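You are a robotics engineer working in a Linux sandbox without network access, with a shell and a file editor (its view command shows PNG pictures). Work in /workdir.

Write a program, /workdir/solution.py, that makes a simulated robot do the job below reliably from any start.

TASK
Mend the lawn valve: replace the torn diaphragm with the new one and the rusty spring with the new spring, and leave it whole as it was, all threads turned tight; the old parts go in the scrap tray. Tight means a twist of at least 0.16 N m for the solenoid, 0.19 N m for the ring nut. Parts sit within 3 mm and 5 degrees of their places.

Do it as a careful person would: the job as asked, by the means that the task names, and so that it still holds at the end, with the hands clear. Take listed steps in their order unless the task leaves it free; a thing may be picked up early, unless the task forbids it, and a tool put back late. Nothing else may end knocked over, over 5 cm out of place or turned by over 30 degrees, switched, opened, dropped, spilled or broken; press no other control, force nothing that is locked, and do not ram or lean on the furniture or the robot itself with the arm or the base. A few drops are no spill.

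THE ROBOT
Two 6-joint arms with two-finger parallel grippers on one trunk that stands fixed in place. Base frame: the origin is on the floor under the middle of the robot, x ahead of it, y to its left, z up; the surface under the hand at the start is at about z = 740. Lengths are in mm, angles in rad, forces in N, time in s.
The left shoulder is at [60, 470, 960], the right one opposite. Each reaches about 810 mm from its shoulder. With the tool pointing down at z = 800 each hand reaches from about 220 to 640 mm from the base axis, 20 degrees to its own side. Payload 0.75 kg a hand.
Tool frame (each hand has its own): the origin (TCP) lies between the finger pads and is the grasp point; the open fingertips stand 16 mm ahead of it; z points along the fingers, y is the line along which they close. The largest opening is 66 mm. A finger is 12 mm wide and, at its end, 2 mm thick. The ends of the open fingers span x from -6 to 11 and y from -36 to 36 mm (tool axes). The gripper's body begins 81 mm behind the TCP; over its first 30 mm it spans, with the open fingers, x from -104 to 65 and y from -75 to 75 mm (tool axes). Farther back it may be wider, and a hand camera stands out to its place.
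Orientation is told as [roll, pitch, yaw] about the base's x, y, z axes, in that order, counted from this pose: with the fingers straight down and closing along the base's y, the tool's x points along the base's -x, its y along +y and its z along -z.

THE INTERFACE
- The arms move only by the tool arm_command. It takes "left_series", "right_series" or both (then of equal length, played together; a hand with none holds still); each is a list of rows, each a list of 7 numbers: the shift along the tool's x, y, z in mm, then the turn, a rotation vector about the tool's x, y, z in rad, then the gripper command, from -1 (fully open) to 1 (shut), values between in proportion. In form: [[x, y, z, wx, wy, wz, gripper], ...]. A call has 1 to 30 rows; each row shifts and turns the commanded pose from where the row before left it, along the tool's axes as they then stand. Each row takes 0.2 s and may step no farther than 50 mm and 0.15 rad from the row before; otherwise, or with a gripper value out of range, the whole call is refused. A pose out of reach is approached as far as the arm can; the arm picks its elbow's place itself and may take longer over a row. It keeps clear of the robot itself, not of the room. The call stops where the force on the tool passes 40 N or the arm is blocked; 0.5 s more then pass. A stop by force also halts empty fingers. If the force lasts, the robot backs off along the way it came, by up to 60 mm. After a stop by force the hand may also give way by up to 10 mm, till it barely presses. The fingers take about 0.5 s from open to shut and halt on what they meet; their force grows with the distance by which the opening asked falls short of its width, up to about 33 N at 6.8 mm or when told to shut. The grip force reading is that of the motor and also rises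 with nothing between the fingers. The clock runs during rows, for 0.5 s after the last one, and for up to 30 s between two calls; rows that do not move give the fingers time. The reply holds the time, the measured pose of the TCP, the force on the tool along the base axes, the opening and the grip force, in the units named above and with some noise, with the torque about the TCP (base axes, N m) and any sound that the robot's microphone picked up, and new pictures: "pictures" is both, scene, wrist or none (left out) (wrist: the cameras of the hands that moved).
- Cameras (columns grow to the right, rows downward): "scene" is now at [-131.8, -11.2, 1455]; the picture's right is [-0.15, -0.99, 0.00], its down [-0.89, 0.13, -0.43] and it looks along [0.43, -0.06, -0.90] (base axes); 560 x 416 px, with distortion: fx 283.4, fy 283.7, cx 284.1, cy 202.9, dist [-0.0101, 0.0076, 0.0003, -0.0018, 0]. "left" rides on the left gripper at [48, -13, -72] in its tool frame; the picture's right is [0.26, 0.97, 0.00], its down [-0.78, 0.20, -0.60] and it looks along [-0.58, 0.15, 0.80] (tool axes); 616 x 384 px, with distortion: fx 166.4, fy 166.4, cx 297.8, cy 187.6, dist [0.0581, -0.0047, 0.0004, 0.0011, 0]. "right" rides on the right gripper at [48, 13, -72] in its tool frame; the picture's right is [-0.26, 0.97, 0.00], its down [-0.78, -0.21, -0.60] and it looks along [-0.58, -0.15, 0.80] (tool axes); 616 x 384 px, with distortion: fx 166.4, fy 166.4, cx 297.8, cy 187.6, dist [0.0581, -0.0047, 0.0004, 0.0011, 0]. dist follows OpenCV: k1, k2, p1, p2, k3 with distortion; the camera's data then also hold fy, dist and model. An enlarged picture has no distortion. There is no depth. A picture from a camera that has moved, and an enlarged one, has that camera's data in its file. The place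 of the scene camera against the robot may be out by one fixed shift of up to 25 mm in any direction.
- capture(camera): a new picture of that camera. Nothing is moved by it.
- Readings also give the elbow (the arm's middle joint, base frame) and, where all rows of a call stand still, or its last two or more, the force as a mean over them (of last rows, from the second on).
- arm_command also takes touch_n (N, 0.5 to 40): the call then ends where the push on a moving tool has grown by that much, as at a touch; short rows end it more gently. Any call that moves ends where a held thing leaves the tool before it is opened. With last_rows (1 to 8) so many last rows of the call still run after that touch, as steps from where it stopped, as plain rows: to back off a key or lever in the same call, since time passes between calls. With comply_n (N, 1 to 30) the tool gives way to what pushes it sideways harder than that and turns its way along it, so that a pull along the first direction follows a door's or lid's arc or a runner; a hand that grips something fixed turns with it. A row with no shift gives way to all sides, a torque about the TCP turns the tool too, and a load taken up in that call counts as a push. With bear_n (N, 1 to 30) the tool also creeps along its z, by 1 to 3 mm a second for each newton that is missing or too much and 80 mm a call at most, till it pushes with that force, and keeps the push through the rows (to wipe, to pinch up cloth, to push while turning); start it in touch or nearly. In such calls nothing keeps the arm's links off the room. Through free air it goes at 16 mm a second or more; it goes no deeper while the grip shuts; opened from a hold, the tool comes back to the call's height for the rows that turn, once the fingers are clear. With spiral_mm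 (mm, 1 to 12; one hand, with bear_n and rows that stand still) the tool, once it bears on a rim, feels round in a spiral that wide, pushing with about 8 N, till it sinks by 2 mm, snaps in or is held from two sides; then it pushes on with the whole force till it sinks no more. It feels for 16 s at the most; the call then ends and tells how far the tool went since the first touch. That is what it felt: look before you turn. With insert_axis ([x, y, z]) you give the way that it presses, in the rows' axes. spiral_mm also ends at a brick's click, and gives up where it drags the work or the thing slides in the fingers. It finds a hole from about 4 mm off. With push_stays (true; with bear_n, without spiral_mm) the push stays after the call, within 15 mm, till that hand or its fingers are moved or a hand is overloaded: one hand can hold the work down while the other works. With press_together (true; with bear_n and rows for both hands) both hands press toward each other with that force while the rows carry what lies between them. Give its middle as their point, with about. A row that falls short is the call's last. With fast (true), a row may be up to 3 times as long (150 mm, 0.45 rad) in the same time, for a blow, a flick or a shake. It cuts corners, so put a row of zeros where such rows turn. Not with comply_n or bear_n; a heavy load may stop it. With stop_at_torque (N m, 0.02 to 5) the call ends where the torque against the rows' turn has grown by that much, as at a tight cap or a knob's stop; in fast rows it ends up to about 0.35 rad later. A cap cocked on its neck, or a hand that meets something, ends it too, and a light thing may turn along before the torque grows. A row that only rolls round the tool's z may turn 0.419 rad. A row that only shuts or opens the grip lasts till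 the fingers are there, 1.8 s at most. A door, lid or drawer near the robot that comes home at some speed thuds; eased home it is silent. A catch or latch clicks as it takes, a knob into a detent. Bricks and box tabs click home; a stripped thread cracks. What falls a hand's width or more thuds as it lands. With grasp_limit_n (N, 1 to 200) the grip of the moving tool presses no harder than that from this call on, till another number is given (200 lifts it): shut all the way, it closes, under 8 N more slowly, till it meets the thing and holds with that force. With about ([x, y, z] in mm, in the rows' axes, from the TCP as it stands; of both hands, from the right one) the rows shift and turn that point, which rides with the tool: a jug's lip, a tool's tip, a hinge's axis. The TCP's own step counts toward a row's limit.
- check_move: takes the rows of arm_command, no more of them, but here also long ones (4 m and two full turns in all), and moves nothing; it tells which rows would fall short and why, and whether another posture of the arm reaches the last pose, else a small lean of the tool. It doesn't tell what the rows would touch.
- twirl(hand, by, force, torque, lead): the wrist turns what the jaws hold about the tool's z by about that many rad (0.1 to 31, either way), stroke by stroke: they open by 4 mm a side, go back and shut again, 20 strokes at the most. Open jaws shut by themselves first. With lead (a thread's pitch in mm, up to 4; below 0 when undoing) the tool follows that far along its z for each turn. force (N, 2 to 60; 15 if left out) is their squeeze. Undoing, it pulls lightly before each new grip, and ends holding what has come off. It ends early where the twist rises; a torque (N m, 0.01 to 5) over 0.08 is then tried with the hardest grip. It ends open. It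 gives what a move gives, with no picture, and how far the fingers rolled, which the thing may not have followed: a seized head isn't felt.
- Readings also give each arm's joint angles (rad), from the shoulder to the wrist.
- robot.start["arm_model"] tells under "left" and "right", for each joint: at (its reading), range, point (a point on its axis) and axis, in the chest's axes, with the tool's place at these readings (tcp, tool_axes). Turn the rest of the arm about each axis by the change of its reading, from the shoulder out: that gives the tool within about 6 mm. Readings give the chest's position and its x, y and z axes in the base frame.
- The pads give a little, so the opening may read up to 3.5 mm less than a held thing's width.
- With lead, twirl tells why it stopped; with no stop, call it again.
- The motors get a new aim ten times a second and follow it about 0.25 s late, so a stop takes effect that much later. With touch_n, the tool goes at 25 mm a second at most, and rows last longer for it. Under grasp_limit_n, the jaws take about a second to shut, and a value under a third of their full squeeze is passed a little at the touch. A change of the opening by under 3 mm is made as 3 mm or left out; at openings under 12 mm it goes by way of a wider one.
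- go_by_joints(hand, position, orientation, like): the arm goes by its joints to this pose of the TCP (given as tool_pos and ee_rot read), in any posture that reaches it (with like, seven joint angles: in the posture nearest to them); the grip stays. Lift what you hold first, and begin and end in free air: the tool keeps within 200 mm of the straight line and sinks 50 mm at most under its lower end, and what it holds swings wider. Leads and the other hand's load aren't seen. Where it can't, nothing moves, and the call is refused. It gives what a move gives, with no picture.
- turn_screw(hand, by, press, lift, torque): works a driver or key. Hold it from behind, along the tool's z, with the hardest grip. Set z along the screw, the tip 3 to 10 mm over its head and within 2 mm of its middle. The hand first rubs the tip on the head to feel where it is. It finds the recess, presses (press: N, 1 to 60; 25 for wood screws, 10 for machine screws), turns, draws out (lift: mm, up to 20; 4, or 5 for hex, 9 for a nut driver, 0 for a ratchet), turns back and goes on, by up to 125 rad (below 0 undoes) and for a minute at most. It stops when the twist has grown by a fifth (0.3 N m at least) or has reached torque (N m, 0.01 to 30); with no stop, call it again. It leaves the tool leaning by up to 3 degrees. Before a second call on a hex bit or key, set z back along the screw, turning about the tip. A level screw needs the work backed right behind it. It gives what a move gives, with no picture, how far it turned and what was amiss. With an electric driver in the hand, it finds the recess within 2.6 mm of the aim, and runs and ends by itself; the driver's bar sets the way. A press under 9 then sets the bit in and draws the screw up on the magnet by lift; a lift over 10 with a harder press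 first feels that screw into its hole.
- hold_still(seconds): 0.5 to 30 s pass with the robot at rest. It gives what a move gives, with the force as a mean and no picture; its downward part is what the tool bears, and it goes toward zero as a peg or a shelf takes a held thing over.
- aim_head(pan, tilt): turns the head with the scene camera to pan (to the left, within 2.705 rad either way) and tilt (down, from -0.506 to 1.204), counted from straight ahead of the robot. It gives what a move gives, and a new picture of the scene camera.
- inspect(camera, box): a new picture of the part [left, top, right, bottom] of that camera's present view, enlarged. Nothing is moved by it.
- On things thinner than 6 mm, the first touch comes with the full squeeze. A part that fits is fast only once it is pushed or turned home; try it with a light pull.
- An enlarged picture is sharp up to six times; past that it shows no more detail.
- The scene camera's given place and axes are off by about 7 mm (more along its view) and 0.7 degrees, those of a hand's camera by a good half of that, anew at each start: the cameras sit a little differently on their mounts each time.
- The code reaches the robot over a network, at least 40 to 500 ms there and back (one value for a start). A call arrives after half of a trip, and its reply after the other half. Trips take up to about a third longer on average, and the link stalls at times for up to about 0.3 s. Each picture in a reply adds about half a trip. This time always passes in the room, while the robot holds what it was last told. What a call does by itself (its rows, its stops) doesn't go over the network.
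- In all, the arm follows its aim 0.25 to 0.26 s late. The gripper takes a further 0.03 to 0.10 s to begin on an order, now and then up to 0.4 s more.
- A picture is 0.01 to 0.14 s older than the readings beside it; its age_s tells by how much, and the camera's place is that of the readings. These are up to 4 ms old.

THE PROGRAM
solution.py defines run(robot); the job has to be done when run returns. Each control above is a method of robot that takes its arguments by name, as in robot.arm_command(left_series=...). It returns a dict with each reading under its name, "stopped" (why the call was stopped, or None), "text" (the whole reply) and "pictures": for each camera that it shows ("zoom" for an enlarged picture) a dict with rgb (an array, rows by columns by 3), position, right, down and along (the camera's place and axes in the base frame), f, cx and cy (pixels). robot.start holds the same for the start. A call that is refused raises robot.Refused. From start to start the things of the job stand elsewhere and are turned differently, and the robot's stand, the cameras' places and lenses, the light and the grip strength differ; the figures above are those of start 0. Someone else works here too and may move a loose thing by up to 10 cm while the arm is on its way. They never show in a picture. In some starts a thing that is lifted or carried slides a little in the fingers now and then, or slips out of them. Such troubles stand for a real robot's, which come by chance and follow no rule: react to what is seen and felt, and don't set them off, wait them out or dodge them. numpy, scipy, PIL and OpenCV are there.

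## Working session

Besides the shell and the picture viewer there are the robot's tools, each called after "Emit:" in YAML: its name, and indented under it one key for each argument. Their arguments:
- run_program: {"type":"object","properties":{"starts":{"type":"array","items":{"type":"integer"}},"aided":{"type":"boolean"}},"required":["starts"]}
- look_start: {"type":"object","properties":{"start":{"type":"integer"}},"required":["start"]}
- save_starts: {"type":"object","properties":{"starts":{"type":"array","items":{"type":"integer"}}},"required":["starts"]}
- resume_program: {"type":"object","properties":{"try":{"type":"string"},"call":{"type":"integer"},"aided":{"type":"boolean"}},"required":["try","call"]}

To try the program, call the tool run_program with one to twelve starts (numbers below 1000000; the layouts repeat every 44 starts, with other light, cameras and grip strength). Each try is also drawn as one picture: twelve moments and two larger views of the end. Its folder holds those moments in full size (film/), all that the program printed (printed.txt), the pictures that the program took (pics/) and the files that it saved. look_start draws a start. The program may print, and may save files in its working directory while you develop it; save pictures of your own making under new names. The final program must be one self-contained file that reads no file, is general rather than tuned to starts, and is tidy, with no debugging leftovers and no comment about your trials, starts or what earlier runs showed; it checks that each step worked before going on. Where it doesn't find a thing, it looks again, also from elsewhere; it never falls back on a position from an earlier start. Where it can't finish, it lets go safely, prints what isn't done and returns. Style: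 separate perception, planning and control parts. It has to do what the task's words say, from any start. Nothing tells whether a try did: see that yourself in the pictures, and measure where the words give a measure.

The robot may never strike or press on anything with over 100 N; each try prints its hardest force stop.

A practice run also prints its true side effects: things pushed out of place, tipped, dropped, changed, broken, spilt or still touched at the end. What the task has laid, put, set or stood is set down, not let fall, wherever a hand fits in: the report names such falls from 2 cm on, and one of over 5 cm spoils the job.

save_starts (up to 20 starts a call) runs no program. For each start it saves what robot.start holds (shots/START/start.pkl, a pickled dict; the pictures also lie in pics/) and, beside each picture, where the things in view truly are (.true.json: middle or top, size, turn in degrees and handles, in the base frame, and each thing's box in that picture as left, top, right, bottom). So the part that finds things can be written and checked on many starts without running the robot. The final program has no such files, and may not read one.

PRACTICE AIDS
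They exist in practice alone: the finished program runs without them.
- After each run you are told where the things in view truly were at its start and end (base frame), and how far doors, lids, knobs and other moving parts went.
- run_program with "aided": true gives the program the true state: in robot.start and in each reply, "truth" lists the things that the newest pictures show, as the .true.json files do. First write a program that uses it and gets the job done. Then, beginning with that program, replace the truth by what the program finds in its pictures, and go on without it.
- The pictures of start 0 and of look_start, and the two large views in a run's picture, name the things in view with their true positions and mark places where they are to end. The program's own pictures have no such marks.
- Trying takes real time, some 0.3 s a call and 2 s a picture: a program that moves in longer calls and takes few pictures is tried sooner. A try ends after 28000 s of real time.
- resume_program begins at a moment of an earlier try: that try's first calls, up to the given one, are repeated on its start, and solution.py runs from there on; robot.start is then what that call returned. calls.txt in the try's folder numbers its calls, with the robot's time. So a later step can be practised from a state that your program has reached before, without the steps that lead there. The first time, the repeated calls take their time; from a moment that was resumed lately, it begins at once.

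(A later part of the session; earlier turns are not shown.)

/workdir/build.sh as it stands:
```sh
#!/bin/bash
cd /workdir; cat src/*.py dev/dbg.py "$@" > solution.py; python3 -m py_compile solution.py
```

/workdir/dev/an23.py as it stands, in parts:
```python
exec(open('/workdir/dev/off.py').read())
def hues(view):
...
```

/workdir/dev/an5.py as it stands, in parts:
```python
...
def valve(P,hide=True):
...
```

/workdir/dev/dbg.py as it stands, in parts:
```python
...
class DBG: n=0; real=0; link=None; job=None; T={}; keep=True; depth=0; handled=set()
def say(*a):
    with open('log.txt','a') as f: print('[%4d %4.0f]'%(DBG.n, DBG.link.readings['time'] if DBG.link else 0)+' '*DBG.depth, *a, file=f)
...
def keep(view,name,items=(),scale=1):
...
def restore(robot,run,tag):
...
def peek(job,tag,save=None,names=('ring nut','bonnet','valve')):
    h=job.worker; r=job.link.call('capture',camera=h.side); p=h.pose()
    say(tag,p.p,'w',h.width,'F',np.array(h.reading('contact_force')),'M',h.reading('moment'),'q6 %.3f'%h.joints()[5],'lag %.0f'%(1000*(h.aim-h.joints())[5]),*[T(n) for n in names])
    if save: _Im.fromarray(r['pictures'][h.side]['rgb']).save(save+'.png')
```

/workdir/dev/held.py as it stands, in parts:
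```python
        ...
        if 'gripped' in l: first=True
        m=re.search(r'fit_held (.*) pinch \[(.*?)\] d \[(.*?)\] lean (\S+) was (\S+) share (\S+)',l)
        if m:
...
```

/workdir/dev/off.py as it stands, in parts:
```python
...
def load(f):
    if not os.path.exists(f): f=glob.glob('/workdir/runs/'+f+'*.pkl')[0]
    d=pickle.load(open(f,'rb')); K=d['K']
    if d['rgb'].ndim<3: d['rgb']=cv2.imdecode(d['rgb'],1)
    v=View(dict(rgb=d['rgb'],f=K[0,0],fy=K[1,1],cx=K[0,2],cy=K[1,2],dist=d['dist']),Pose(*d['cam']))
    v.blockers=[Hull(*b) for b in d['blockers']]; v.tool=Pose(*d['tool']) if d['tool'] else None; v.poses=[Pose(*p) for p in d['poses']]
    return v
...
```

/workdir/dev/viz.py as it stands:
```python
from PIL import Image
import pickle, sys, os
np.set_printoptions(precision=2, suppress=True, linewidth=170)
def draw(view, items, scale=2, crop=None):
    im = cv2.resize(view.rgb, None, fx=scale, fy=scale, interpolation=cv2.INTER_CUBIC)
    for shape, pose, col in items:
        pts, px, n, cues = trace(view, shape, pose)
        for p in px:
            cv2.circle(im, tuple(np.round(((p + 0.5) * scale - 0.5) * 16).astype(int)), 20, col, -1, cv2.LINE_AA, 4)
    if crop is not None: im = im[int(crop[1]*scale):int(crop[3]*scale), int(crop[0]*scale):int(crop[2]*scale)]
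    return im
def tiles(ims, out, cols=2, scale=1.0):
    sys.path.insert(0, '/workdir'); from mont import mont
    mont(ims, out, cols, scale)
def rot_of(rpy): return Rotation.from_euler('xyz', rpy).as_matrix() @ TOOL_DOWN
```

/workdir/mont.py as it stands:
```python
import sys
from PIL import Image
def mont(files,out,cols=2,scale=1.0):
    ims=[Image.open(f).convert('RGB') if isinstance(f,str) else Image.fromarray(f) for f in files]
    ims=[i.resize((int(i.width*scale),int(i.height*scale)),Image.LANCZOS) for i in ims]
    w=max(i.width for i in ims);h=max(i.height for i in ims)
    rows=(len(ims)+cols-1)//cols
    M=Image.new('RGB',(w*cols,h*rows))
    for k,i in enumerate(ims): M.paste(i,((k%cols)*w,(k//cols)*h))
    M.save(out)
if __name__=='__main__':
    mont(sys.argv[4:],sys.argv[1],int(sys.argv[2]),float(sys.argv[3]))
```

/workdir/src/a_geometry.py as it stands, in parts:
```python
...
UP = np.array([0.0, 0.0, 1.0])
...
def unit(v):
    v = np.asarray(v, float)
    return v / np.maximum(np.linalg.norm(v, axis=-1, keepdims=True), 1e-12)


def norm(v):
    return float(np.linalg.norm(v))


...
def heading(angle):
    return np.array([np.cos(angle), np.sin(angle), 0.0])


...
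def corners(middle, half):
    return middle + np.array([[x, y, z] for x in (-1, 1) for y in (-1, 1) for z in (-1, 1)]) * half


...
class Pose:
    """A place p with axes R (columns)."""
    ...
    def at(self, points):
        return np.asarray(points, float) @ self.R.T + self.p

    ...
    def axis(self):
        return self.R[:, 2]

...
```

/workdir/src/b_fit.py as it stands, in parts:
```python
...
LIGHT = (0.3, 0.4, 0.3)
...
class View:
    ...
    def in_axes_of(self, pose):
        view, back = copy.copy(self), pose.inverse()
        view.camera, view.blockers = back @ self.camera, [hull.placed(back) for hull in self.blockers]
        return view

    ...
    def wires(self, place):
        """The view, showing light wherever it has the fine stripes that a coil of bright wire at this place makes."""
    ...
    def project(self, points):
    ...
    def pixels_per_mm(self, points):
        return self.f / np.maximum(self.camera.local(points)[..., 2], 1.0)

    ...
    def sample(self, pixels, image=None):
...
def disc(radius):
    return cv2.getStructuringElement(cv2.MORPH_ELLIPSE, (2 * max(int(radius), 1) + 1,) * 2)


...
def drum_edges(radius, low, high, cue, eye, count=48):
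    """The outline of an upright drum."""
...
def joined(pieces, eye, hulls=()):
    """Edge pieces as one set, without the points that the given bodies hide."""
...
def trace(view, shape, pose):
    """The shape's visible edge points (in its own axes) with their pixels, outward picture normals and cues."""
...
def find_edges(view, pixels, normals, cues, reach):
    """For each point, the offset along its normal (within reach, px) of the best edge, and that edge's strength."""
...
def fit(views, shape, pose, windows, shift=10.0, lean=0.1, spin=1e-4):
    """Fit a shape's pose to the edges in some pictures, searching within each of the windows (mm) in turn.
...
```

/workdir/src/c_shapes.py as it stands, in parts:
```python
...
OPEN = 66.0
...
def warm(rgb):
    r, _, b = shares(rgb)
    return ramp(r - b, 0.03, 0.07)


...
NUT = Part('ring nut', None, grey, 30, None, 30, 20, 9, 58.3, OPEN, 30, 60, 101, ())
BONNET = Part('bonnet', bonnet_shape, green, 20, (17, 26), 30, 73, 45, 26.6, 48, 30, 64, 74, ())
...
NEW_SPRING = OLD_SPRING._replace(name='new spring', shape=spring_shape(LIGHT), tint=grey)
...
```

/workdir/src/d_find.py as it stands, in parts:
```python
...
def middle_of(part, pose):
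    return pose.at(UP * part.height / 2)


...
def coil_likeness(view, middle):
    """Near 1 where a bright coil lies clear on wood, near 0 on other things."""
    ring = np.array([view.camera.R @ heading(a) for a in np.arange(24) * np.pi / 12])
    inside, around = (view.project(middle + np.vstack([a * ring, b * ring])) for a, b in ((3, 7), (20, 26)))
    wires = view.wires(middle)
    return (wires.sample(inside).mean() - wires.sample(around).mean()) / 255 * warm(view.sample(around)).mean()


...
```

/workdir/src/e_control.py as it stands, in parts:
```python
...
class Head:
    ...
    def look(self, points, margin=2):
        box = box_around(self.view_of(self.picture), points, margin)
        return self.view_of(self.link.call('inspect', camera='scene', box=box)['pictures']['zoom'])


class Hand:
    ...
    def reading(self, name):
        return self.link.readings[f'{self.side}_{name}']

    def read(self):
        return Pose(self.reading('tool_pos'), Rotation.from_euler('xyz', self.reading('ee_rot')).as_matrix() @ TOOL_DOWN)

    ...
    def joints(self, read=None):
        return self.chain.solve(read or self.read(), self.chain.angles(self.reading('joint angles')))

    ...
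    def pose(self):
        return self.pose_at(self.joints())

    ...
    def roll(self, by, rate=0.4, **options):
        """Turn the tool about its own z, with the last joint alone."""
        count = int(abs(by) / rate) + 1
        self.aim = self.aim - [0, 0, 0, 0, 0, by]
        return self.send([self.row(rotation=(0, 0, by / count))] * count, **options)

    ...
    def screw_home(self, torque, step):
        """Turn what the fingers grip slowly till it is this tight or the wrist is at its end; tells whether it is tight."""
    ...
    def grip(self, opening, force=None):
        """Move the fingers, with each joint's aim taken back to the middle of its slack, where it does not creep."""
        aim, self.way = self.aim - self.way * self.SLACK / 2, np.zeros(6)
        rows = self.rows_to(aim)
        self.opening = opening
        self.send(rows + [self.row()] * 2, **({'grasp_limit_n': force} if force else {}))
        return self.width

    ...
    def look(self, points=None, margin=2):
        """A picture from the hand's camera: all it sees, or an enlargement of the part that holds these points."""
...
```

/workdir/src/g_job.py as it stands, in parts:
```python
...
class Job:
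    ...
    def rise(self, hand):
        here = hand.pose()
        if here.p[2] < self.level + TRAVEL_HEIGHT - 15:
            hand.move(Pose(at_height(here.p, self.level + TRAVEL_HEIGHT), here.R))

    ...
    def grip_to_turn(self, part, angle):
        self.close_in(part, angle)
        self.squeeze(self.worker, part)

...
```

```bash
cd /workdir && for s in 0 29 43 39 9 2 4 6 5; do echo "== $s"; grep -E "screw_home|nut down|seated|SOUND" runs/039_start$s/log.txt | grep -v "False" | cut -c1-150; done; tail -5 runs/039_start5/printed.txt; sed -n '548,552p' runs/039_start5/calls.txt | cut -c1-300
```

```text
== 0
[ 315  492]  seated new diaphragm miss [-0.3  0.7 -0.4] share 1.00 96 T[305, -12, 810] y-104.0 t0 T[305, -13, 775] y-59.0 t0
[ 373  572]  seated new spring miss [-0.4  0.1  1.3] share 0.41 128 T[305, -13, 816] y140.0 t0 T[305, -13, 775] y-59.0 t0
[ 421  636]  seated bonnet miss [-0.4 -0.6 -0.7] share 0.99 229 T[305, -13, 823] y-59.0 t0 T[305, -13, 775] y-59.0 t0
[ 494  759] screw_home True 13 calls Mz 0.7 w 58.3 q6 -0.66 undone before 1.21
[ 496  763] nut down, undone -0.19
[ 518  792] screw_home True 3 calls Mz 0.38 w 26.6 q6 0.97 undone before -0.19
[ 525  806]  seated bonnet miss [-0.  -0.6 -0.3] share 0.99 229 T[305, -13, 823] y-59.0 t0 T[305, -13, 775] y-59.0 t0
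== 29
[ 382  452]  seated new diaphragm miss [ 0.2 -0.8 -0.8] share 0.98 96 T[436, 55, 810] y10.0 t0 T[435, 56, 775] y-81.0 t0
[ 470  543]  seated new spring miss [-0.2 -0.6  0.9] share 0.55 128 T[436, 55, 816] y9.0 t0 T[435, 56, 775] y-81.0 t0
[ 521  594]  seated bonnet miss [ 0.5 -0.2 -1.7] share 0.97 227 T[436, 55, 823] y-82.0 t0 T[435, 56, 775] y-81.0 t0
[ 598  704] screw_home True 12 calls Mz 0.68 w 57.6 q6 -0.96 undone before 1.21
[ 600  707] nut down, undone -0.42
[ 630  738] screw_home True 5 calls Mz 0.68 w 26.6 q6 0.95 undone before -0.42
[ 637  744]  seated bonnet miss [ 0.2 -0.3 -1. ] share 0.96 225 T[435, 56, 823] y-82.0 t0 T[435, 56, 775] y-81.0 t0
== 43
[ 369  414]  seated new diaphragm miss [0.4 0.5 0. ] share 0.97 96 T[414, -36, 810] y45.0 t0 T[413, -36, 775] y-114.0 t0
[ 547  590]  seated new spring miss [0.5 0.9 2.6] share 0.55 128 T[414, -36, 816] y120.0 t0 T[413, -36, 775] y-114.0 t0
[ 623  656]  seated bonnet miss [ 0.4  0.  -0.8] share 1.00 225 T[408, -42, 823] y-116.0 t0 T[408, -43, 775] y-114.0 t0
[ 701  759] screw_home True 11 calls Mz 0.64 w 57.4 q6 -0.70 undone before 1.21
[ 703  761] nut down, undone -0.15
[ 716  774] screw_home True 3 calls Mz 0.38 w 26.7 q6 0.97 undone before -0.15
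[ 723  785]  seated bonnet miss [ 0.1  0.3 -0.3] share 0.93 227 T[409, -43, 823] y-116.0 t0 T[408, -43, 775] y-114.0 t0
== 39
[ 333  388]  seated new diaphragm miss [-0.2 -0.2 -0.1] share 0.99 96 T[285, 91, 810] y-15.0 t0 T[286, 91, 775] y-131.0 t0
[ 438  503]  seated new spring miss [-0.1 -0.4  2.1] share 0.48 128 T[286, 90, 816] y-5.0 t0 T[286, 91, 775] y-131.0 t0
[ 490  556]  seated bonnet miss [ 0.3 -0.1 -0.4] share 0.93 224 T[286, 91, 823] y-131.0 t0 T[286, 91, 775] y-131.0 t0
[ 567  664] screw_home True 13 calls Mz 0.71 w 57.4 q6 -0.73 undone before 1.21
[ 569  667] nut down, undone -0.19
[ 592  689] screw_home True 3 calls Mz 0.39 w 26.6 q6 0.96 undone before -0.19
[ 599  696]  seated bonnet miss [ 0.5 -0.4 -0.3] share 0.96 225 T[286, 91, 823] y-131.0 t0 T[285, 91, 775] y-131.0 t0
== 9
[ 392  563]  seated new diaphragm miss [-0.2 -0.1 -0.2] share 0.99 96 T[313, 13, 810] y-156.0 t0 T[313, 13, 775] y-81.0 t0
[ 445  633]  seated new spring miss [-0.1  0.1  2.4] share 0.59 128 T[314, 13, 816] y168.0 t0 T[313, 13, 775] y-81.0 t0
[ 491  693]  seated bonnet miss [ 0.  -0.3 -0.9] share 0.99 225 T[313, 13, 823] y-81.0 t0 T[313, 13, 775] y-81.0 t0
[ 572  824] screw_home True 13 calls Mz 0.61 w 57.7 q6 -0.74 undone before 1.21
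[ 574  828] nut down, undone -0.19
[ 595  856] screw_home True 3 calls Mz 0.4 w 26.6 q6 0.96 undone before -0.19
[ 602  864]  seated bonnet miss [-0.1 -0.4 -0.2] share 0.98 224 T[313, 12, 823] y-81.0 t0 T[313, 13, 775] y-81.0 t0
== 2
[ 404  546]  seated new diaphragm miss [-0.2 -0.7 -0.5] share 1.00 96 T[473, 95, 810] y-86.0 t0 T[473, 96, 775] y-95.0 t0
[ 456  612]  seated new spring miss [-1.  -0.   1.9] share 0.52 128 T[472, 96, 816] y-144.0 t0 T[473, 96, 775] y-95.0 t0
[ 511  677]  seated bonnet miss [-0.8  1.2  2.2] share 0.99 224 T[473, 96, 826] y-96.0 t4 T[473, 96, 775] y-95.0 t0
[ 585  803] screw_home True 12 calls Mz 0.6 w 57.9 q6 -0.73 undone before 1.21
[ 587  806] nut down, undone -0.19
[ 606  830] screw_home True 3 calls Mz 0.41 w 26.6 q6 0.96 undone before -0.19
[ 613  838]  seated bonnet miss [ 0.4 -0.4 -0.7] share 0.92 227 T[473, 96, 823] y-97.0 t0 T[473, 96, 775] y-95.0 t0
== 4
[ 334  452]  seated new diaphragm miss [-0.4 -0.9 -1.1] share 1.00 96 T[462, 133, 810] y142.0 t0 T[462, 133, 775] y-73.0 t0
[ 385  512]  seated new spring miss [-0.2 -0.4  1.8] share 0.59 128 T[462, 133, 816] y160.0 t0 T[462, 133, 775] y-73.0 t0
[ 434  570]  seated bonnet miss [ 0.1 -0.5 -1.3] share 0.95 224 T[462, 133, 823] y-73.0 t0 T[462, 133, 775] y-73.0 t0
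[ 492  666] screw_home True 12 calls Mz 0.71 w 58.4 q6 -0.69 undone before 1.21
[ 494  670] nut down, undone -0.16
[ 512  692] screw_home True 3 calls Mz 0.39 w 26.7 q6 0.96 undone before -0.16
[ 519  699]  seated bonnet miss [ 0.5 -0.6 -1.1] share 0.98 224 T[462, 133, 823] y-73.0 t0 T[461, 133, 775] y-73.0 t0
== 6
[ 367  545]  seated new diaphragm miss [ 0.4 -0.1 -0.1] share 1.00 96 T[433, 106, 810] y-58.0 t0 T[432, 106, 775] y-40.0 t0
[ 414  609]  seated new spring miss [ 0.8 -0.5  2.4] share 0.50 128 T[433, 105, 816] y-92.0 t0 T[432, 106, 775] y-40.0 t0
[ 475  686]  seated bonnet miss [-0.5 -0.6 -0.1] share 0.95 224 T[432, 106, 823] y-40.0 t0 T[432, 106, 775] y-40.0 t0
[ 538  801] screw_home True 12 calls Mz 0.62 w 58.3 q6 -0.98 undone before 1.21
[ 540  804] nut down, undone -0.45
[ 569  840] screw_home True 4 calls Mz 0.44 w 26.7 q6 0.95 undone before -0.45
[ 576  853]  seated bonnet miss [-0.6 -0.7  0.1] share 0.93 223 T[432, 106, 823] y-40.0 t0 T[432, 106, 775] y-40.0 t0
== 5
[ 384  418]  seated new diaphragm miss [-0.2 -0.4 -0.8] share 1.00 96 T[350, 146, 810] y-176.0 t0 T[350, 146, 775] y-80.0 t0
[ 433  468]  seated new spring miss [ 0.8 -0.6  1.7] share 0.59 128 T[351, 146, 816] y43.0 t0 T[350, 146, 775] y-80.0 t0
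[ 482  512]  seated bonnet miss [ 0.2 -0.4 -0.3] share 1.00 228 T[350, 146, 823] y-81.0 t0 T[350, 146, 775] y-80.0 t0
[ 550  599] screw_home True 11 calls Mz 0.61 w 57.4 q6 -0.25 undone before 1.21
[ 552  602] nut down, undone 0.28
Trying again: the solenoid does not get tight.
Trying again: the solenoid does not get tight.
Trying again: the solenoid does not get tight.
Trying again: the solenoid does not get tight.
FAILED step 10 turn the solenoid tight Trouble('the solenoid does not get tight')
548 597.4 s arm_command
549 598.1 s arm_command
550 598.9 s arm_command
551 600.5 s arm_command
552 601.9 s arm_command
```

```bash
cd /workdir && cat > dev/x2.py <<'E'
def run(robot):
    job=restore(robot,'039_start5',10); DBG.job=job; h=job.worker
    peek(job,'begin',names=('ring nut','bonnet','solenoid','valve'))
    job.grip_to_turn(job.bench.nut,1.5)
    for k in range(60):
        h.roll(0.015)
        mz=-h.pose().axis@h.reading('moment')
        say('nut',k,'q6 %.3f Mz %.2f'%(h.joints()[5],mz))
        if mz>0.95: break
    peek(job,'nut','nut',names=('ring nut','bonnet','solenoid','valve'))
    job.grip_to_turn(BONNET,1.0)
    for k in range(20):
        h.roll(0.01)
        mz=-h.pose().axis@h.reading('moment')
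        say('sol',k,'q6 %.3f Mz %.2f'%(h.joints()[5],mz))
        if mz>0.4: break
    peek(job,'sol','sol',names=('ring nut','bonnet','solenoid','valve'))
    h.grip(48); job.rise(h)
E
./build.sh dev/x2.py
```

```text
(no output)
```

Emit:
resume_program:
  try: "039_start5"
  call: 552
  aided: true

```text
start 5: the program crashed; ended at 625 s after 25 calls; force stops 0; side effects: sv nut is still touched; picture: runs/040_start5/film.png
truly, at the start (base frame, mm): lawn valve body middle [350.0, 146.0, 775.0], turned -80.0 degrees; new diaphragm middle [304.0, 478.0, 755.0], turned 145.0 degrees; new spring middle [283.0, 398.0, 751.0], turned 26.0 degrees; valve bonnet middle [350.0, 146.0, 823.0], turned -80.0 degrees; solenoid middle [350.0, 146.0, 856.0], turned -80.0 degrees; ring nut middle [350.0, 146.0, 810.0], turned -80.0 degrees; scrap top [318.0, -189.0, 744.0], turned -87.0 degrees; diffuser middle [210.0, 0.0, 752.0], turned -79.0 degrees; scrap tray middle [318.0, -189.0, 754.0], turned -87.0 degrees; valve spares board middle [368.0, 533.0, 744.0], turned -77.0 degrees; leaflet middle [664.0, 152.0, 873.0], turned -93.0 degrees; orange lead middle [722.0, 512.0, 752.0]; diffuser middle [410.0, -320.0, 752.0], turned -4.0 degrees; orange plug middle [704.0, 613.0, 755.0], turned -139.0 degrees
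truly, at the end (base frame, mm): lawn valve body middle [336.0, 162.0, 780.0], turned -80.0 degrees; valve bonnet middle [338.0, 160.0, 828.0], turned -81.0 degrees; solenoid middle [339.0, 158.0, 861.0], turned -81.0 degrees; ring nut middle [338.0, 160.0, 816.0], turned 69.0 degrees; torn diaphragm middle [306.0, -158.0, 754.0], turned 99.0 degrees; rusty spring middle [309.0, -221.0, 755.0], turned -171.0 degrees; scrap top [320.0, -186.0, 744.0], turned -87.0 degrees; diffuser middle [210.0, 0.0, 752.0], turned -79.0 degrees; diffuser middle [410.0, -320.0, 752.0], turned -4.0 degrees; leaflet middle [664.0, 152.0, 873.0], turned -93.0 degrees; carbon mini cartridge middle [530.0, -360.0, 783.0], turned 10.0 degrees; scrap tray middle [320.0, -186.0, 754.0], turned -87.0 degrees; valve spares board middle [368.0, 533.0, 744.0], turned -77.0 degrees
Traceback (most recent call last):
  File "solution.py", line 2060, in run
    job.grip_to_turn(BONNET,1.0)
    ~~~~~~~~~~~~~~~~^^^^^^^^^^^^
  File "solution.py", line 1595, in grip_to_turn
    self.close_in(part, angle)
    ~~~~~~~~~~~~~^^^^^^^^^^^^^
  File "solution.py", line 1556, in close_in
    hand.move(hand.pose().shifted(UP * (clear + 11)), step=15)
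    ~~~~~~~~~^^^^^^^^^^^^^^^^^^^^^^^^^^^^^^^^^^^^^^^^^^^^^^^^^
  File "solution.py", line 989, in move
    self.nudge(self.joints_for(self.within_reach(pose)) - self.joints(), step=step)
    ~~~~~~~~~~^^^^^^^^^^^^^^^^^^^^^^^^^^^^^^^^^^^^^^^^^^^^^^^^^^^^^^^^^^^^^^^^^^^^^
  File "solution.py", line 986, in nudge
    self.send(self.rows_to(aim, step))
    ~~~~~~~~~^^^^^^^^^^^^^^^^^^^^^^^^^
  File "solution.py", line 955, in send
    raise Trouble(f'the {self.side} arm was stopped: {stopped}')
<run_path>.Trouble: the left arm was stopped: it fell short
```

```bash
cd /workdir; cut -c1-260 runs/040_start5/log.txt | head -50; ls runs/040_start5
```

```text
[ 553  602] begin [348.2 149.1 930.3] w 65.9 F [-0.6  0.4 -3.9] M [-0.05, 0.01, 0.07] q6 -0.235 lag -26 T[350, 146, 810] y70.0 t0 T[350, 146, 823] y-81.0 t0 T[350, 146, 856] y-81.0 t0 T[350, 146, 775] y-80.0 t0
[ 555  605] plate [348.1 147.6 743.8] d [-0.9 -0.1] yaw 96.3 share 1.00 95 T[350, 146, 775] y-80.0 t0
[ 557  607] plate [349.2 149.1 743.8] d [1.1 1.4] yaw 95.9 share 1.00 63 T[350, 146, 775] y-80.0 t0
[ 562  612] gripped left [349.9 149.2 823.2] tilt [-0. -0.] w 58.2 33.1 F [ 2.8 -1.9  0.8] M [0.17, 0.26, -0.03] lag [ -1  -3   0  -3   3 -15] q6 1.50
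[ 563  613] nut 0 q6 1.498 Mz 0.11
[ 564  614] nut 1 q6 1.496 Mz 0.57
[ 565  615] nut 2 q6 1.488 Mz 0.81
[ 566  615] nut 3 q6 1.461 Mz 0.72
[ 567  616] nut 4 q6 1.460 Mz 0.73
[ 568  617] nut 5 q6 1.437 Mz 0.67
[ 569  618] nut 6 q6 1.417 Mz 0.57
[ 570  618] nut 7 q6 1.401 Mz 0.53
[ 571  619] nut 8 q6 1.390 Mz 0.74
[ 572  620] nut 9 q6 1.385 Mz 0.85
[ 573  621] nut 10 q6 1.368 Mz 0.93
[ 574  622] nut 11 q6 1.363 Mz 1.05
[ 575  622] nut [351.2 150.  823.3] w 57.6 F [ 1.8 -3.   1. ] M [-0.01, 0.2, 1.05] q6 1.363 lag -60 T[350, 146, 810] y70.0 t0 T[350, 146, 823] y-81.0 t0 T[350, 146, 856] y-81.0 t0 T[350, 146, 775] y-80.0 t0
[ 577  624] MOVED lawn valve body [350.0, 146.0, 775.0] [336.0, 162.0, 780.0] last seen at 576
[ 577  624] MOVED new diaphragm [350.0, 146.0, 810.0] [337.0, 161.0, 815.0] last seen at 576
[ 577  624] MOVED new spring [349.0, 147.0, 816.0] [337.0, 161.0, 821.0] last seen at 576
[ 577  624] MOVED valve bonnet [350.0, 146.0, 823.0] [338.0, 160.0, 828.0] last seen at 576
calls.txt
film
film.png
log.txt
nut.png
pics
printed.txt
solution.py
```

```bash
cd /workdir
cat > dev/x2.py <<'E'
N=('ring nut','bonnet','solenoid')
def twist(job,part,top,step,n):
    h=job.worker; job.grip_to_turn(job.bench.nut if part is NUT else part,1.0); out=[]
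    for k in range(n):
        h.roll(step); mz=-h.pose().axis@h.reading('moment'); out.append('%.3f:%.2f'%(h.joints()[5],mz))
        if mz>top: break
    say(part.name,*out); h.grip(OPEN); peek(job,part.name,names=N); job.rise(h)
def run(robot):
    job=restore(robot,'039_start5',10); DBG.job=job; h=job.worker
    twist(job,BONNET,0.4,0.015,12)
    twist(job,NUT,0.85,0.015,12)
    twist(job,BONNET,0.4,0.015,12)
    job.grip_to_turn(job.bench.nut,-1.0); h.roll(-2.0); peek(job,'undone',names=N); h.roll(1.7,0.1); say('home',h.screw_home(0.6,0.025),h.joints()[5]); h.grip(OPEN); peek(job,'redone',names=N); job.rise(h)
    twist(job,BONNET,0.4,0.015,12)
    v=h.look(job.bench.valve.at(corners(UP*100,[45,45,45]))); keep(v,'top')
E
./build.sh dev/x2.py
```

```text
(no output)
```

Emit:
resume_program:
  try: "039_start5"
  call: 552
  aided: true

```text
start 5: the program ran to its end; ended at 729 s after 138 calls; force stops 0; side effects: none; picture: runs/041_start5/film.png
truly, at the start (base frame, mm): lawn valve body middle [350.0, 146.0, 775.0], turned -80.0 degrees; new diaphragm middle [304.0, 478.0, 755.0], turned 145.0 degrees; new spring middle [283.0, 398.0, 751.0], turned 26.0 degrees; valve bonnet middle [350.0, 146.0, 823.0], turned -80.0 degrees; solenoid middle [350.0, 146.0, 856.0], turned -80.0 degrees; ring nut middle [350.0, 146.0, 810.0], turned -80.0 degrees; scrap top [318.0, -189.0, 744.0], turned -87.0 degrees; diffuser middle [210.0, 0.0, 752.0], turned -79.0 degrees; scrap tray middle [318.0, -189.0, 754.0], turned -87.0 degrees; valve spares board middle [368.0, 533.0, 744.0], turned -77.0 degrees; leaflet middle [664.0, 152.0, 873.0], turned -93.0 degrees; orange lead middle [722.0, 512.0, 752.0]; diffuser middle [410.0, -320.0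, 752.0], turned -4.0 degrees; orange plug middle [704.0, 613.0, 755.0], turned -139.0 degrees
truly, at the end (base frame, mm): lawn valve body middle [348.0, 146.0, 775.0], turned -81.0 degrees; valve bonnet middle [348.0, 147.0, 823.0], turned -102.0 degrees; solenoid middle [348.0, 147.0, 856.0], turned -102.0 degrees; ring nut middle [348.0, 146.0, 810.0], turned 25.0 degrees; torn diaphragm middle [306.0, -158.0, 754.0], turned 99.0 degrees; rusty spring middle [309.0, -221.0, 755.0], turned -171.0 degrees; scrap top [320.0, -186.0, 744.0], turned -87.0 degrees; diffuser middle [210.0, 0.0, 752.0], turned -79.0 degrees; diffuser middle [410.0, -320.0, 752.0], turned -4.0 degrees; leaflet middle [664.0, 152.0, 873.0], turned -93.0 degrees; carbon mini cartridge middle [530.0, -360.0, 783.0], turned 10.0 degrees; scrap tray middle [320.0, -186.0, 754.0], turned -87.0 degrees; valve spares board middle [368.0, 533.0, 744.0], turned -77.0 degrees
```

```bash
cd /workdir && grep -vE "plate|gripped" runs/041_start5/log.txt | cut -c1-280; python3 mont.py view/a.png 2 0.9 runs/041_start5/z_*top*.jpg
```

```text
[ 576  623] bonnet 0.994:0.21 0.983:0.13 0.963:0.17 0.955:0.14 0.934:0.18 0.921:0.19 0.907:0.21 0.896:0.18 0.874:0.22 0.864:0.08 0.841:0.19 0.829:0.10
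[ 578  624] bonnet [347.5 149.  863. ] w 65.6 F [ 0.3 -0.8 -0.5] M [-0.01, 0.05, -0.06] q6 0.821 lag -18 T[350, 146, 810] y70.0 t0 T[350, 146, 823] y-91.0 t0 T[350, 146, 856] y-91.0 t0
[ 597  639] settle took 10
[ 603  645] ring nut 1.004:0.42 1.002:0.55 0.994:0.80 0.971:0.73 0.964:0.98
[ 605  646] ring nut [350.9 149.2 824.4] w 65.9 F [ 2.1 -1.5 -1.4] M [0.01, 0.07, 0.09] q6 0.935 lag -23 T[350, 146, 810] y70.0 t0 T[350, 146, 823] y-91.0 t0 T[350, 146, 856] y-91.0 t0
[ 632  669] bonnet 0.993:0.13 0.983:0.11 0.951:0.05 0.946:0.16 0.941:0.10 0.909:0.07 0.897:0.09 0.888:0.09 0.874:0.08 0.860:0.12 0.837:0.03 0.822:0.13
[ 634  670] bonnet [346.8 149.2 862.9] w 65.6 F [-1.   0.7 -2.3] M [-0.09, -0.01, 0.07] q6 0.823 lag -24 T[350, 146, 810] y70.0 t0 T[350, 146, 823] y-101.0 t0 T[350, 146, 856] y-101.0 t0
[ 649  684] undone [347.9 148.4 823.4] w 57.4 F [ 0.9 -2.5 -0.3] M [0.74, 0.06, -0.16] q6 0.990 lag -9 T[350, 146, 811] y-176.0 t0 T[349, 146, 823] y-101.0 t0 T[349, 146, 856] y-101.0 t0
[ 659  699] STOPPED arm_command stopped in row 18 (left hand): the torque grew by the amount asked; the commanded pose is now the measured one
[ 663  702] screw_home True 13 calls Mz 0.65 w 57.4 q6 -1.82 undone before 0.28
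[ 663  702] home True -1.7800711371377897
[ 665  703] redone [349.8 149.3 822.3] w 65.9 F [0.1 0.  0.2] M [0.03, 0.03, 0.1] q6 -1.804 lag -20 T[349, 146, 810] y25.0 t0 T[349, 146, 823] y-102.0 t0 T[349, 146, 856] y-102.0 t0
[ 683  723] settle took 9
[ 686  727] bonnet 1.002:0.17 0.986:0.44
[ 688  728] bonnet [348.  149.5 862.2] w 65.6 F [ 1.6 -1.8 -0.4] M [0.04, 0.07, 0.08] q6 0.977 lag -19 T[348, 146, 810] y25.0 t0 T[348, 147, 823] y-102.0 t0 T[348, 147, 856] y-102.0 t0
```

View /workdir/view/a.png

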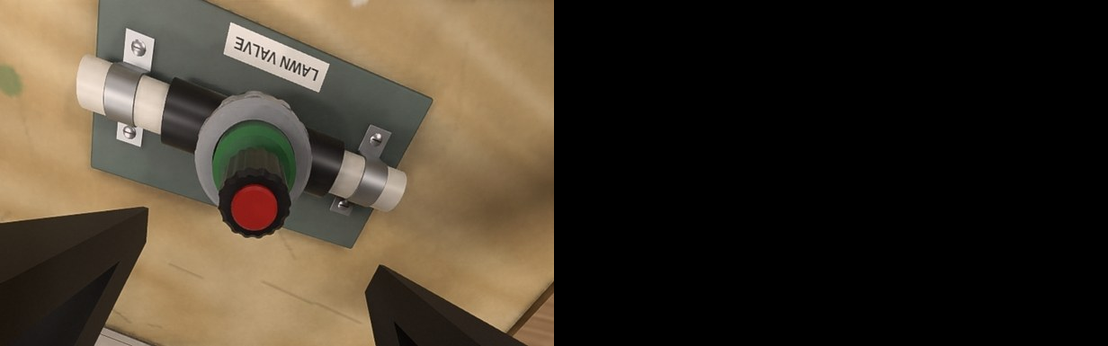

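```bash
cd /workdir
python3 mont.py view/a.png 3 0.75 runs/039_start30/z_0414_held*.jpg runs/039_start30/z_0416_held*.jpg runs/039_start30/z_0437_seated*.jpg runs/039_start0/z_0373_seated*.jpg
```

```text
(no output)
```

View /workdir/view/a.png

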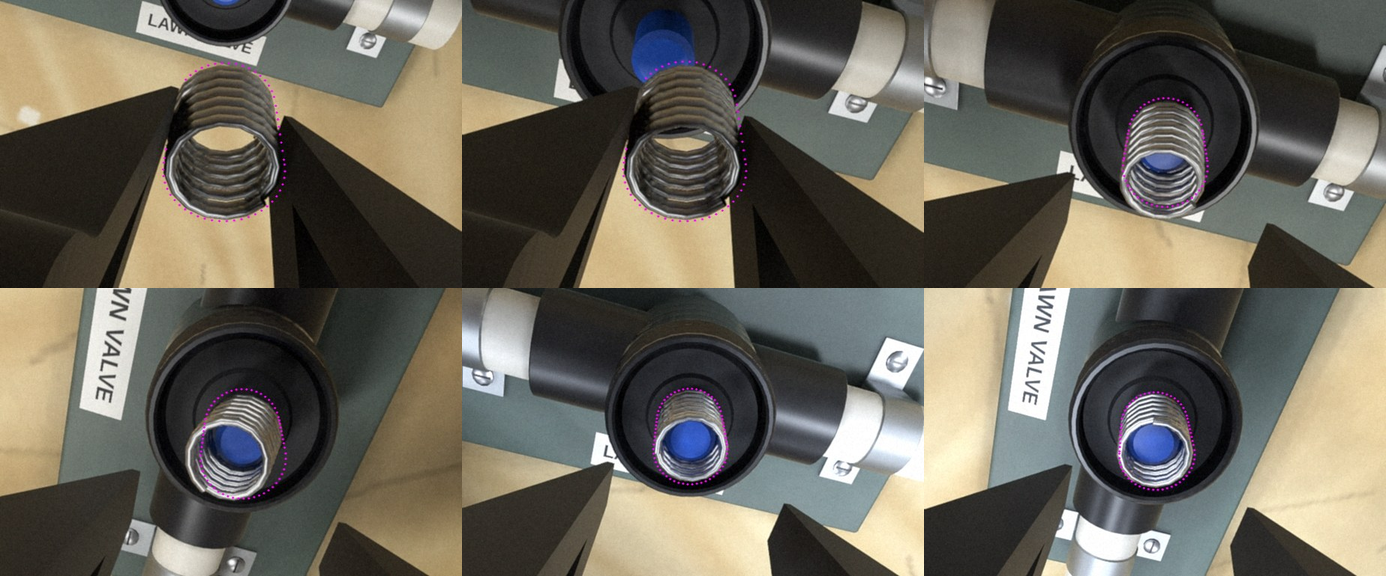

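```bash
cd /workdir && cat > dev/an25.py <<'E'
exec(open('/workdir/dev/off.py').read())
np.set_printoptions(precision=1,suppress=True,linewidth=200)
import re
def shp(r,lo,hi): return lambda eye: joined(drum_edges(r,lo,hi,LIGHT,eye),eye)
def bright(view,place,rad=1.0):
    scale=min(float(view.pixels_per_mm(place)),20.0)
    g=cv2.morphologyEx(view.rgb.min(2).astype(np.float32),cv2.MORPH_CLOSE,disc(rad*scale))
    v=copy.copy(view); v.smooth=cv2.GaussianBlur(np.dstack([g]*3),(0,0),1.2); return v
for f in sorted(glob.glob('/workdir/runs/039_*/z_*seated_new_spring0.pkl')):
    vs=[load(f),load(f.replace('spring0','spring1'))]; log=open(os.path.dirname(f)+'/log.txt').read()
    n=int(f.split('z_')[1][:4]); pl=[m for m in re.finditer(r'\[ *(\d+) +\d+\] +plate \[(.*?)\]',log) if int(m[1])<=n][-1]
    seat=Pose(np.array(pl[2].split(),float)+UP*64); out=[]
    for name,vv,s in (('wires',[v.wires(seat.p) for v in vs],shp(10.1,.3,22.7)),('plain',vs,shp(9.6,.8,22.2)),('bright',[bright(v,seat.p) for v in vs],shp(9.6,.8,22.2))):
        r=fit(vv,s,seat,(4,2,0.8),4.0,0.01); r2=fit(vv,s,seat,(6,4,2,1.2,0.8),6.0,0.15)
        out.append('%s %s %.2f | z%.1f t%.0f %.2f'%(name,r.pose.p-seat.p,r.share,(r2.pose.p-seat.p)[2],np.degrees(r2.pose.tilt),r2.share))
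    print(f.split('/')[-2][9:],*out,sep='  ')
E
python3 dev/an25.py
```

```text
0  wires [-0.3 -0.4  0.5] 0.62 | z7.7 t10 0.41  plain [-0.3 -0.5 -1.2] 0.76 | z-1.1 t4 0.84  bright [-0.3 -0.5 -1.2] 0.67 | z-1.2 t4 0.81
2  wires [-0.5 -0.1  2. ] 0.59 | z1.5 t2 0.62  plain [ 0.1 -0.1 -0.8] 0.77 | z-2.2 t8 0.82  bright [ 0.2  0.  -0.9] 0.78 | z-0.7 t4 0.82
29  wires [ 0.2 -0.9  0.5] 0.74 | z0.5 t2 0.72  plain [ 0.6 -1.2 -1.4] 0.74 | z-2.7 t4 0.74  bright [ 0.5 -1.2 -1.4] 0.70 | z-1.4 t4 0.79
30  wires [-0.8 -2.2  0.8] 0.28 | z8.0 t15 0.51  plain [-0.2 -2.6 -0.8] 0.71 | z0.3 t5 0.69  bright [-0.7 -2.5  5. ] 0.54 | z5.9 t12 0.83
39  wires [ 0.  -0.1  0.9] 0.59 | z0.8 t2 0.58  plain [ 0.5 -0.6 -0.6] 0.74 | z-1.4 t8 0.77  bright [ 0.8 -0.6 -0.2] 0.55 | z-0.8 t6 0.66
4  wires [ 0.3 -0.1  0.2] 0.80 | z0.1 t0 0.80  plain [ 0.7 -0.4 -1.5] 0.84 | z-3.3 t4 0.77  bright [ 0.8 -0.4 -1.7] 0.82 | z-3.0 t3 0.78
43  wires [0.8 0.4 2.3] 0.63 | z2.4 t1 0.63  plain [ 1.8  0.2 -1.8] 0.66 | z-1.8 t4 0.76  bright [ 1.9 -0.  -1.9] 0.65 | z-1.7 t4 0.73
5  wires [ 1.4 -1.1  0.1] 0.71 | z-0.2 t2 0.71  plain [ 1.7 -1.7 -1.7] 0.73 | z-2.6 t4 0.80  bright [ 1.6 -1.3 -0.8] 0.73 | z-0.7 t5 0.83
6  wires [ 1.1 -1.   0.1] 0.62 | z0.2 t4 0.70  plain [ 1.1 -1.1 -0.6] 0.71 | z-0.3 t4 0.84  bright [ 1.1 -1.1 -0.7] 0.64 | z-0.6 t4 0.73
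9  wires [0.4 0.  1.6] 0.70 | z1.7 t2 0.71  plain [ 0.5 -0.5 -1.7] 0.78 | z-1.5 t8 0.82  bright [ 0.4 -0.5 -1.5] 0.74 | z-1.5 t4 0.76
```

```bash
cd /workdir && cat > dev/an26.py <<'E'
exec(open('/workdir/dev/off.py').read())
np.set_printoptions(precision=1,suppress=True,linewidth=200)
import re
def shp(r,lo,hi): return lambda eye: joined(drum_edges(r,lo,hi,LIGHT,eye),eye)
def resid(v,s,pose):
    pts,px,n,c=trace(v,s,pose); sc=v.pixels_per_mm(pose.at(pts)); off,st=find_edges(v,px,n,c,1.5*sc); return (off/sc)[st>3],pts[st>3]
R=[]
for f in sorted(glob.glob('/workdir/runs/039_*/z_*[0-9]_new_spring1.pkl')):
    vs=[load(f.replace('spring1','spring0')),load(f)]; P=vs[0].poses[0]
    ws=[v.wires(P.p) for v in vs]; r=fit(ws,NEW_SPRING.shape,P,(1.5,1.5),6,0.1)
    if r.share<0.8: continue
    o=[resid(w,NEW_SPRING.shape,r.pose) for w in ws]; off=np.concatenate([a for a,b in o]); z=np.concatenate([b[:,2] for a,b in o])
    R.append([np.median(off[z<1]),np.median(off[z>22]),np.median(off[(z>1)&(z<22)])])
print('loose foot/top/wall',np.round(np.mean(R,0),2).tolist(),np.round(np.std(R,0),2).tolist(),len(R))
for d in sorted(glob.glob('/workdir/runs/039_*')):
    L=open(d+'/log.txt').read().split('\n')
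    for i,l in enumerate(L):
        if 'fit_held new spring' in l and 'gripped' in L[i-1]+L[i-2]:
            n=int(l[1:5]); v=load(d+'/z_%04d_held_new_spring0.pkl'%n); a=[np.array(x.split(),float) for x in re.findall(r'\[([-\d. ]+)\]',l)[1:3]]
            lean=np.radians(float(re.search(r'was (\S+)',l)[1])); ax=np.array([np.sin(lean),0,-np.cos(lean)]); pin=a[0]-a[1]
            H=Pose(pin-ax*13,np.column_stack([np.cross([0,1,0],ax),[0,1,0],ax])); w=v.in_axes_of(v.tool).wires(pin); out=[]
            for g in (0,0.25,0.5):
                s=shp(9.6+g,.8-g,22.2+g); r=fit([w],s,H,(2.5,1.5,0.8),(4,4,4),(0.01,0.04))
                out.append('%s l%.0f %.2f'%(r.pose.at(UP*13)-pin,np.degrees(np.arctan2(r.pose.axis[0],-r.pose.axis[2])-lean),r.share))
            print(d[-7:],n,pin,*out,sep='  ')
E
python3 dev/an26.py
```

```text
loose foot/top/wall [0.03, 0.02, 0.07] [0.11, 0.03, 0.19] 26
_start0  339  [ 2.3  0.  10.7]  [-0.1 -0.   0.5] l2 0.87  [-1.4  0.4  2.6] l2 0.87  [-2.7  0.9  4.8] l2 0.91
_start2  425  [ 1.7  0.  12. ]  [ 2.1 -0.4 -4.1] l6 0.73  [ 0.8 -0.  -1.7] l6 0.72  [-0.4  0.3  0.6] l6 0.67
start29  443  [ 4.9  0.  12.7]  [-0.5 -0.3 -0.3] l0 0.74  [-1.2 -0.   1.1] l1 0.80  [-2.2  0.3  3.1] l1 0.80
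start30  374  [ 2.9  0.  10.5]  [-0.4  0.3  0.3] l2 0.72  [-1.5  0.7  2.3] l2 0.77  [-2.6  1.   4.4] l2 0.78
start30  411  [ 2.   0.  10.4]  [ 0.3 -0.2 -0.5] l-1 0.83  [-1.   0.2  1.9] l-1 0.85  [-1.9  0.4  3.5] l-0 0.90
start39  362  [0.7 0.  9.8]  [ 3.  -0.7 -5.1] l6 0.73  [ 1.9 -0.4 -3. ] l5 0.71  [ 0.7  0.1 -0.7] l5 0.73
start39  405  [3.4 0.  9.5]  [-0.6 -0.2 -0.2] l0 0.83  [-1.6  0.1  1.8] l0 0.80  [-2.9  0.5  4.2] l-0 0.84
_start4  356  [ 2.1  0.  11.6]  [ 0.8 -0.1 -0.4] l-1 0.85  [-0.3  0.2  1.7] l-1 0.85  [-1.3  0.5  3.8] l-1 0.89
start43  430  [ 4.5  0.  14.2]  [ 0.7  0.6 -1. ] l0 0.85  [-0.2  0.3  1.2] l1 0.83  [-1.3 -0.1  3.6] l0 0.84
start43  484  [ 1.4  0.  11. ]  [ 2.5  1.5 -5.8] l8 0.92  [ 1.6  1.2 -3.9] l8 0.92  [ 0.6  0.8 -1.8] l8 0.92
_start5  410  [ 1.4  0.  11.1]  [ 0.2 -0.2 -0.8] l0 0.78  [-1.   0.2  1.4] l-0 0.79  [-2.1  0.6  3.4] l-0 0.79
_start9  416  [ 3.6  0.  10.5]  [ 1.2 -0.6 -1.3] l1 0.75  [ 0.2 -0.2  0.6] l1 0.75  [-0.8  0.2  2.6] l1 0.73
```

```bash
cd /workdir && cat > dev/an27.py <<'E'
exec(open('/workdir/dev/off.py').read())
import re
rows=[]
for d in sorted(glob.glob('/workdir/runs/03[3-9]_*')):
    if not os.path.exists(d+'/log.txt'): continue
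    for l in open(d+'/log.txt'):
        m=re.match(r'\[ *(\d+).*fit_part new spring (\d) \[(.*?)\].*share (\S+) (\d+) (?:T\[(.*?)\])?',l)
        if m and m[6]:
            f=d+'/z_%04d_new_spring0.pkl'%int(m[1])
            if not os.path.exists(f): continue
            v=load(f); P=v.poses[0]; mid=middle_of(NEW_SPRING,P); t=np.array(m[6].split(','),float)
            sight=unit(mid-v.camera.p); e=norm(np.cross(t-v.camera.p,sight))
            rows.append((e<14,int(m[2]),float(m[4]),int(m[5]),float(coil_likeness(v,mid)),float(v.pixels_per_mm(mid)),f))
for ok in (True,False):
  for n in (1,2):
    r=[x for x in rows if x[0]==ok and x[1]==n]
    if not ok: r=[x for x in r if x[2]>.35 and x[4]>.3]
    print(ok,n,len(r),' '.join('%.2f/%d/%.2f/%.0f'%x[2:6] for x in sorted(r,key=lambda x:x[4]*(1 if ok else -1))[:22]))
bad=[x[-1].replace('pkl','jpg') for x in rows if not x[0] and x[2]>.35 and x[4]>.35]
os.system('python3 mont.py view/a.png 4 0.45 '+' '.join(bad[:12]))
E
python3 dev/an27.py
```

```text
True 1 42 0.55/64/0.09/2 0.52/64/0.10/2 0.64/64/0.10/2 0.58/64/0.10/2 0.64/64/0.11/2 0.58/64/0.12/2 0.64/64/0.15/2 0.62/64/0.19/2 0.70/64/0.21/2 0.55/64/0.22/2 0.64/64/0.23/2 0.66/64/0.24/2 0.69/64/0.25/2 0.48/64/0.25/3 0.50/64/0.26/3 0.52/64/0.26/3 0.45/64/0.26/3 0.52/64/0.26/3 0.47/64/0.27/3 0.50/64/0.27/3 0.48/64/0.27/3 0.53/64/0.28/3
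True 2 37 0.50/128/0.00/5 0.44/128/0.24/6 0.72/128/0.72/5 0.77/128/0.73/7 0.72/128/0.75/5 0.73/128/0.78/5 0.77/128/0.79/6 0.73/128/0.79/5 0.84/128/0.80/6 0.85/128/0.80/6 0.75/128/0.81/5 0.80/128/0.81/6 0.85/128/0.82/6 0.84/128/0.82/5 0.88/128/0.83/6 0.84/128/0.85/5 0.88/128/0.85/6 0.79/128/0.86/6 0.92/128/0.86/5 0.82/128/0.86/6 0.65/128/0.87/5 0.78/128/0.88/6
False 1 41 0.81/64/0.96/3 0.52/48/0.68/2 0.66/35/0.67/2 0.61/44/0.67/2 0.69/45/0.66/2 0.69/42/0.66/2 0.63/43/0.65/2 0.74/34/0.65/2 0.60/43/0.65/2 0.60/40/0.64/2 0.72/39/0.62/2 0.59/46/0.58/2 0.67/64/0.56/2 0.88/64/0.52/2 0.72/64/0.51/2 0.73/64/0.50/2 0.78/64/0.49/2 0.72/64/0.49/2 0.77/64/0.48/2 0.80/64/0.48/2 0.52/64/0.48/2 0.74/39/0.45/3
False 2 18 0.77/128/0.95/6 0.55/128/0.93/6 0.47/128/0.50/5 0.36/128/0.42/5 0.45/126/0.39/5 0.41/128/0.38/5 0.48/128/0.37/5 0.45/124/0.35/5 0.41/128/0.35/5 0.62/125/0.34/6 0.39/126/0.34/6 0.55/113/0.33/7 0.41/128/0.32/5 0.45/115/0.31/6 0.46/127/0.31/6 0.48/116/0.30/7 0.47/118/0.30/6 0.40/128/0.30/6
```

View /workdir/view/a.png

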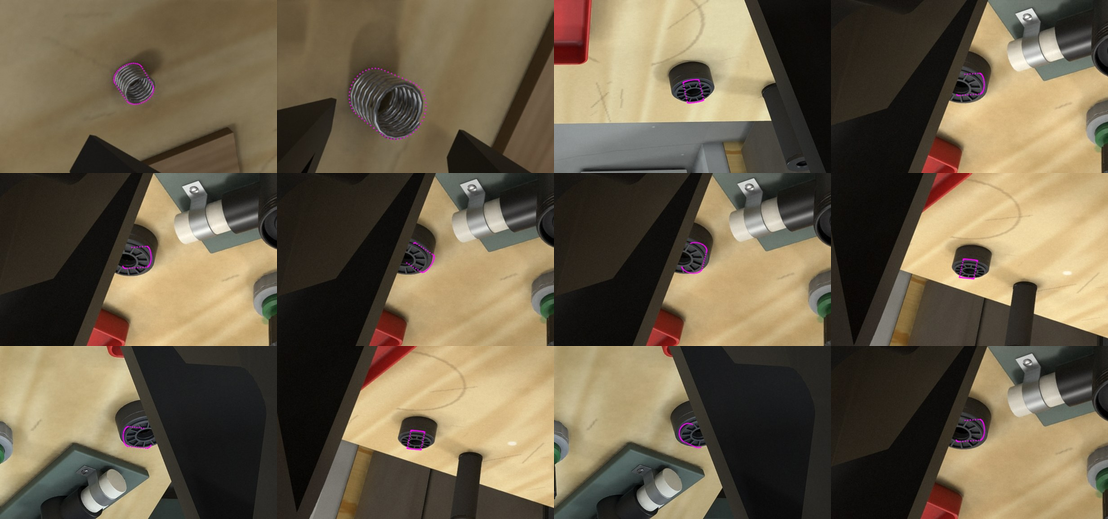

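```bash
cd /workdir && cat >> dev/an27.py <<'E'
def ratio(v,mid):
    ring=np.array([v.camera.R@heading(a) for a in np.arange(24)*np.pi/12])
    i,a=(v.project(mid+np.vstack([p*ring,q*ring])) for p,q in ((3,7),(20,26)))
    return np.percentile(v.sample(i).mean(1),75)/np.percentile(v.sample(a).mean(1),75), warm(v.sample(a)).mean()
for ok in (True,False):
    o=[]
    for x in rows:
        if x[0]==ok and x[2]>.35 and x[4]>.35:
            v=load(x[-1]); o.append(ratio(v,middle_of(NEW_SPRING,v.poses[0]))+(x[4],))
    print('RATIO',ok,len(o),' '.join('%.2f/%.1f/%.2f'%r for r in sorted(o,reverse=not ok)[:26]))
E
python3 dev/an27.py | grep RATIO
```

```text
RATIO True 55 0.25/1.0/0.73 0.39/1.0/0.86 0.41/1.0/0.83 0.43/1.0/0.90 0.44/1.0/0.81 0.44/1.0/0.85 0.44/1.0/0.82 0.45/1.0/0.82 0.46/1.0/0.90 0.48/1.0/0.87 0.49/1.0/0.85 0.51/1.0/0.88 0.51/1.0/0.89 0.53/1.0/0.79 0.53/1.0/0.80 0.54/1.0/0.94 0.54/1.0/0.75 0.54/1.0/0.88 0.55/1.0/0.78 0.55/1.0/0.90 0.58/1.0/0.86 0.59/1.0/0.94 0.59/1.0/0.89 0.60/1.0/0.80 0.64/1.0/0.81 0.68/1.0/0.90
RATIO False 38 0.96/1.0/0.96 0.73/1.0/0.95 0.71/1.0/0.93 0.55/0.9/0.35 0.54/0.9/0.42 0.53/0.9/0.43 0.52/0.9/0.45 0.52/0.7/0.42 0.41/0.9/0.66 0.41/0.9/0.67 0.40/0.7/0.38 0.40/0.9/0.65 0.40/0.9/0.64 0.40/1.0/0.66 0.39/0.8/0.62 0.39/0.9/0.67 0.39/0.7/0.35 0.39/0.6/0.37 0.39/0.9/0.65 0.39/1.0/0.68 0.39/0.7/0.50 0.38/0.7/0.40 0.37/0.8/0.48 0.37/0.8/0.58 0.36/0.9/0.65 0.35/0.8/0.39
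```

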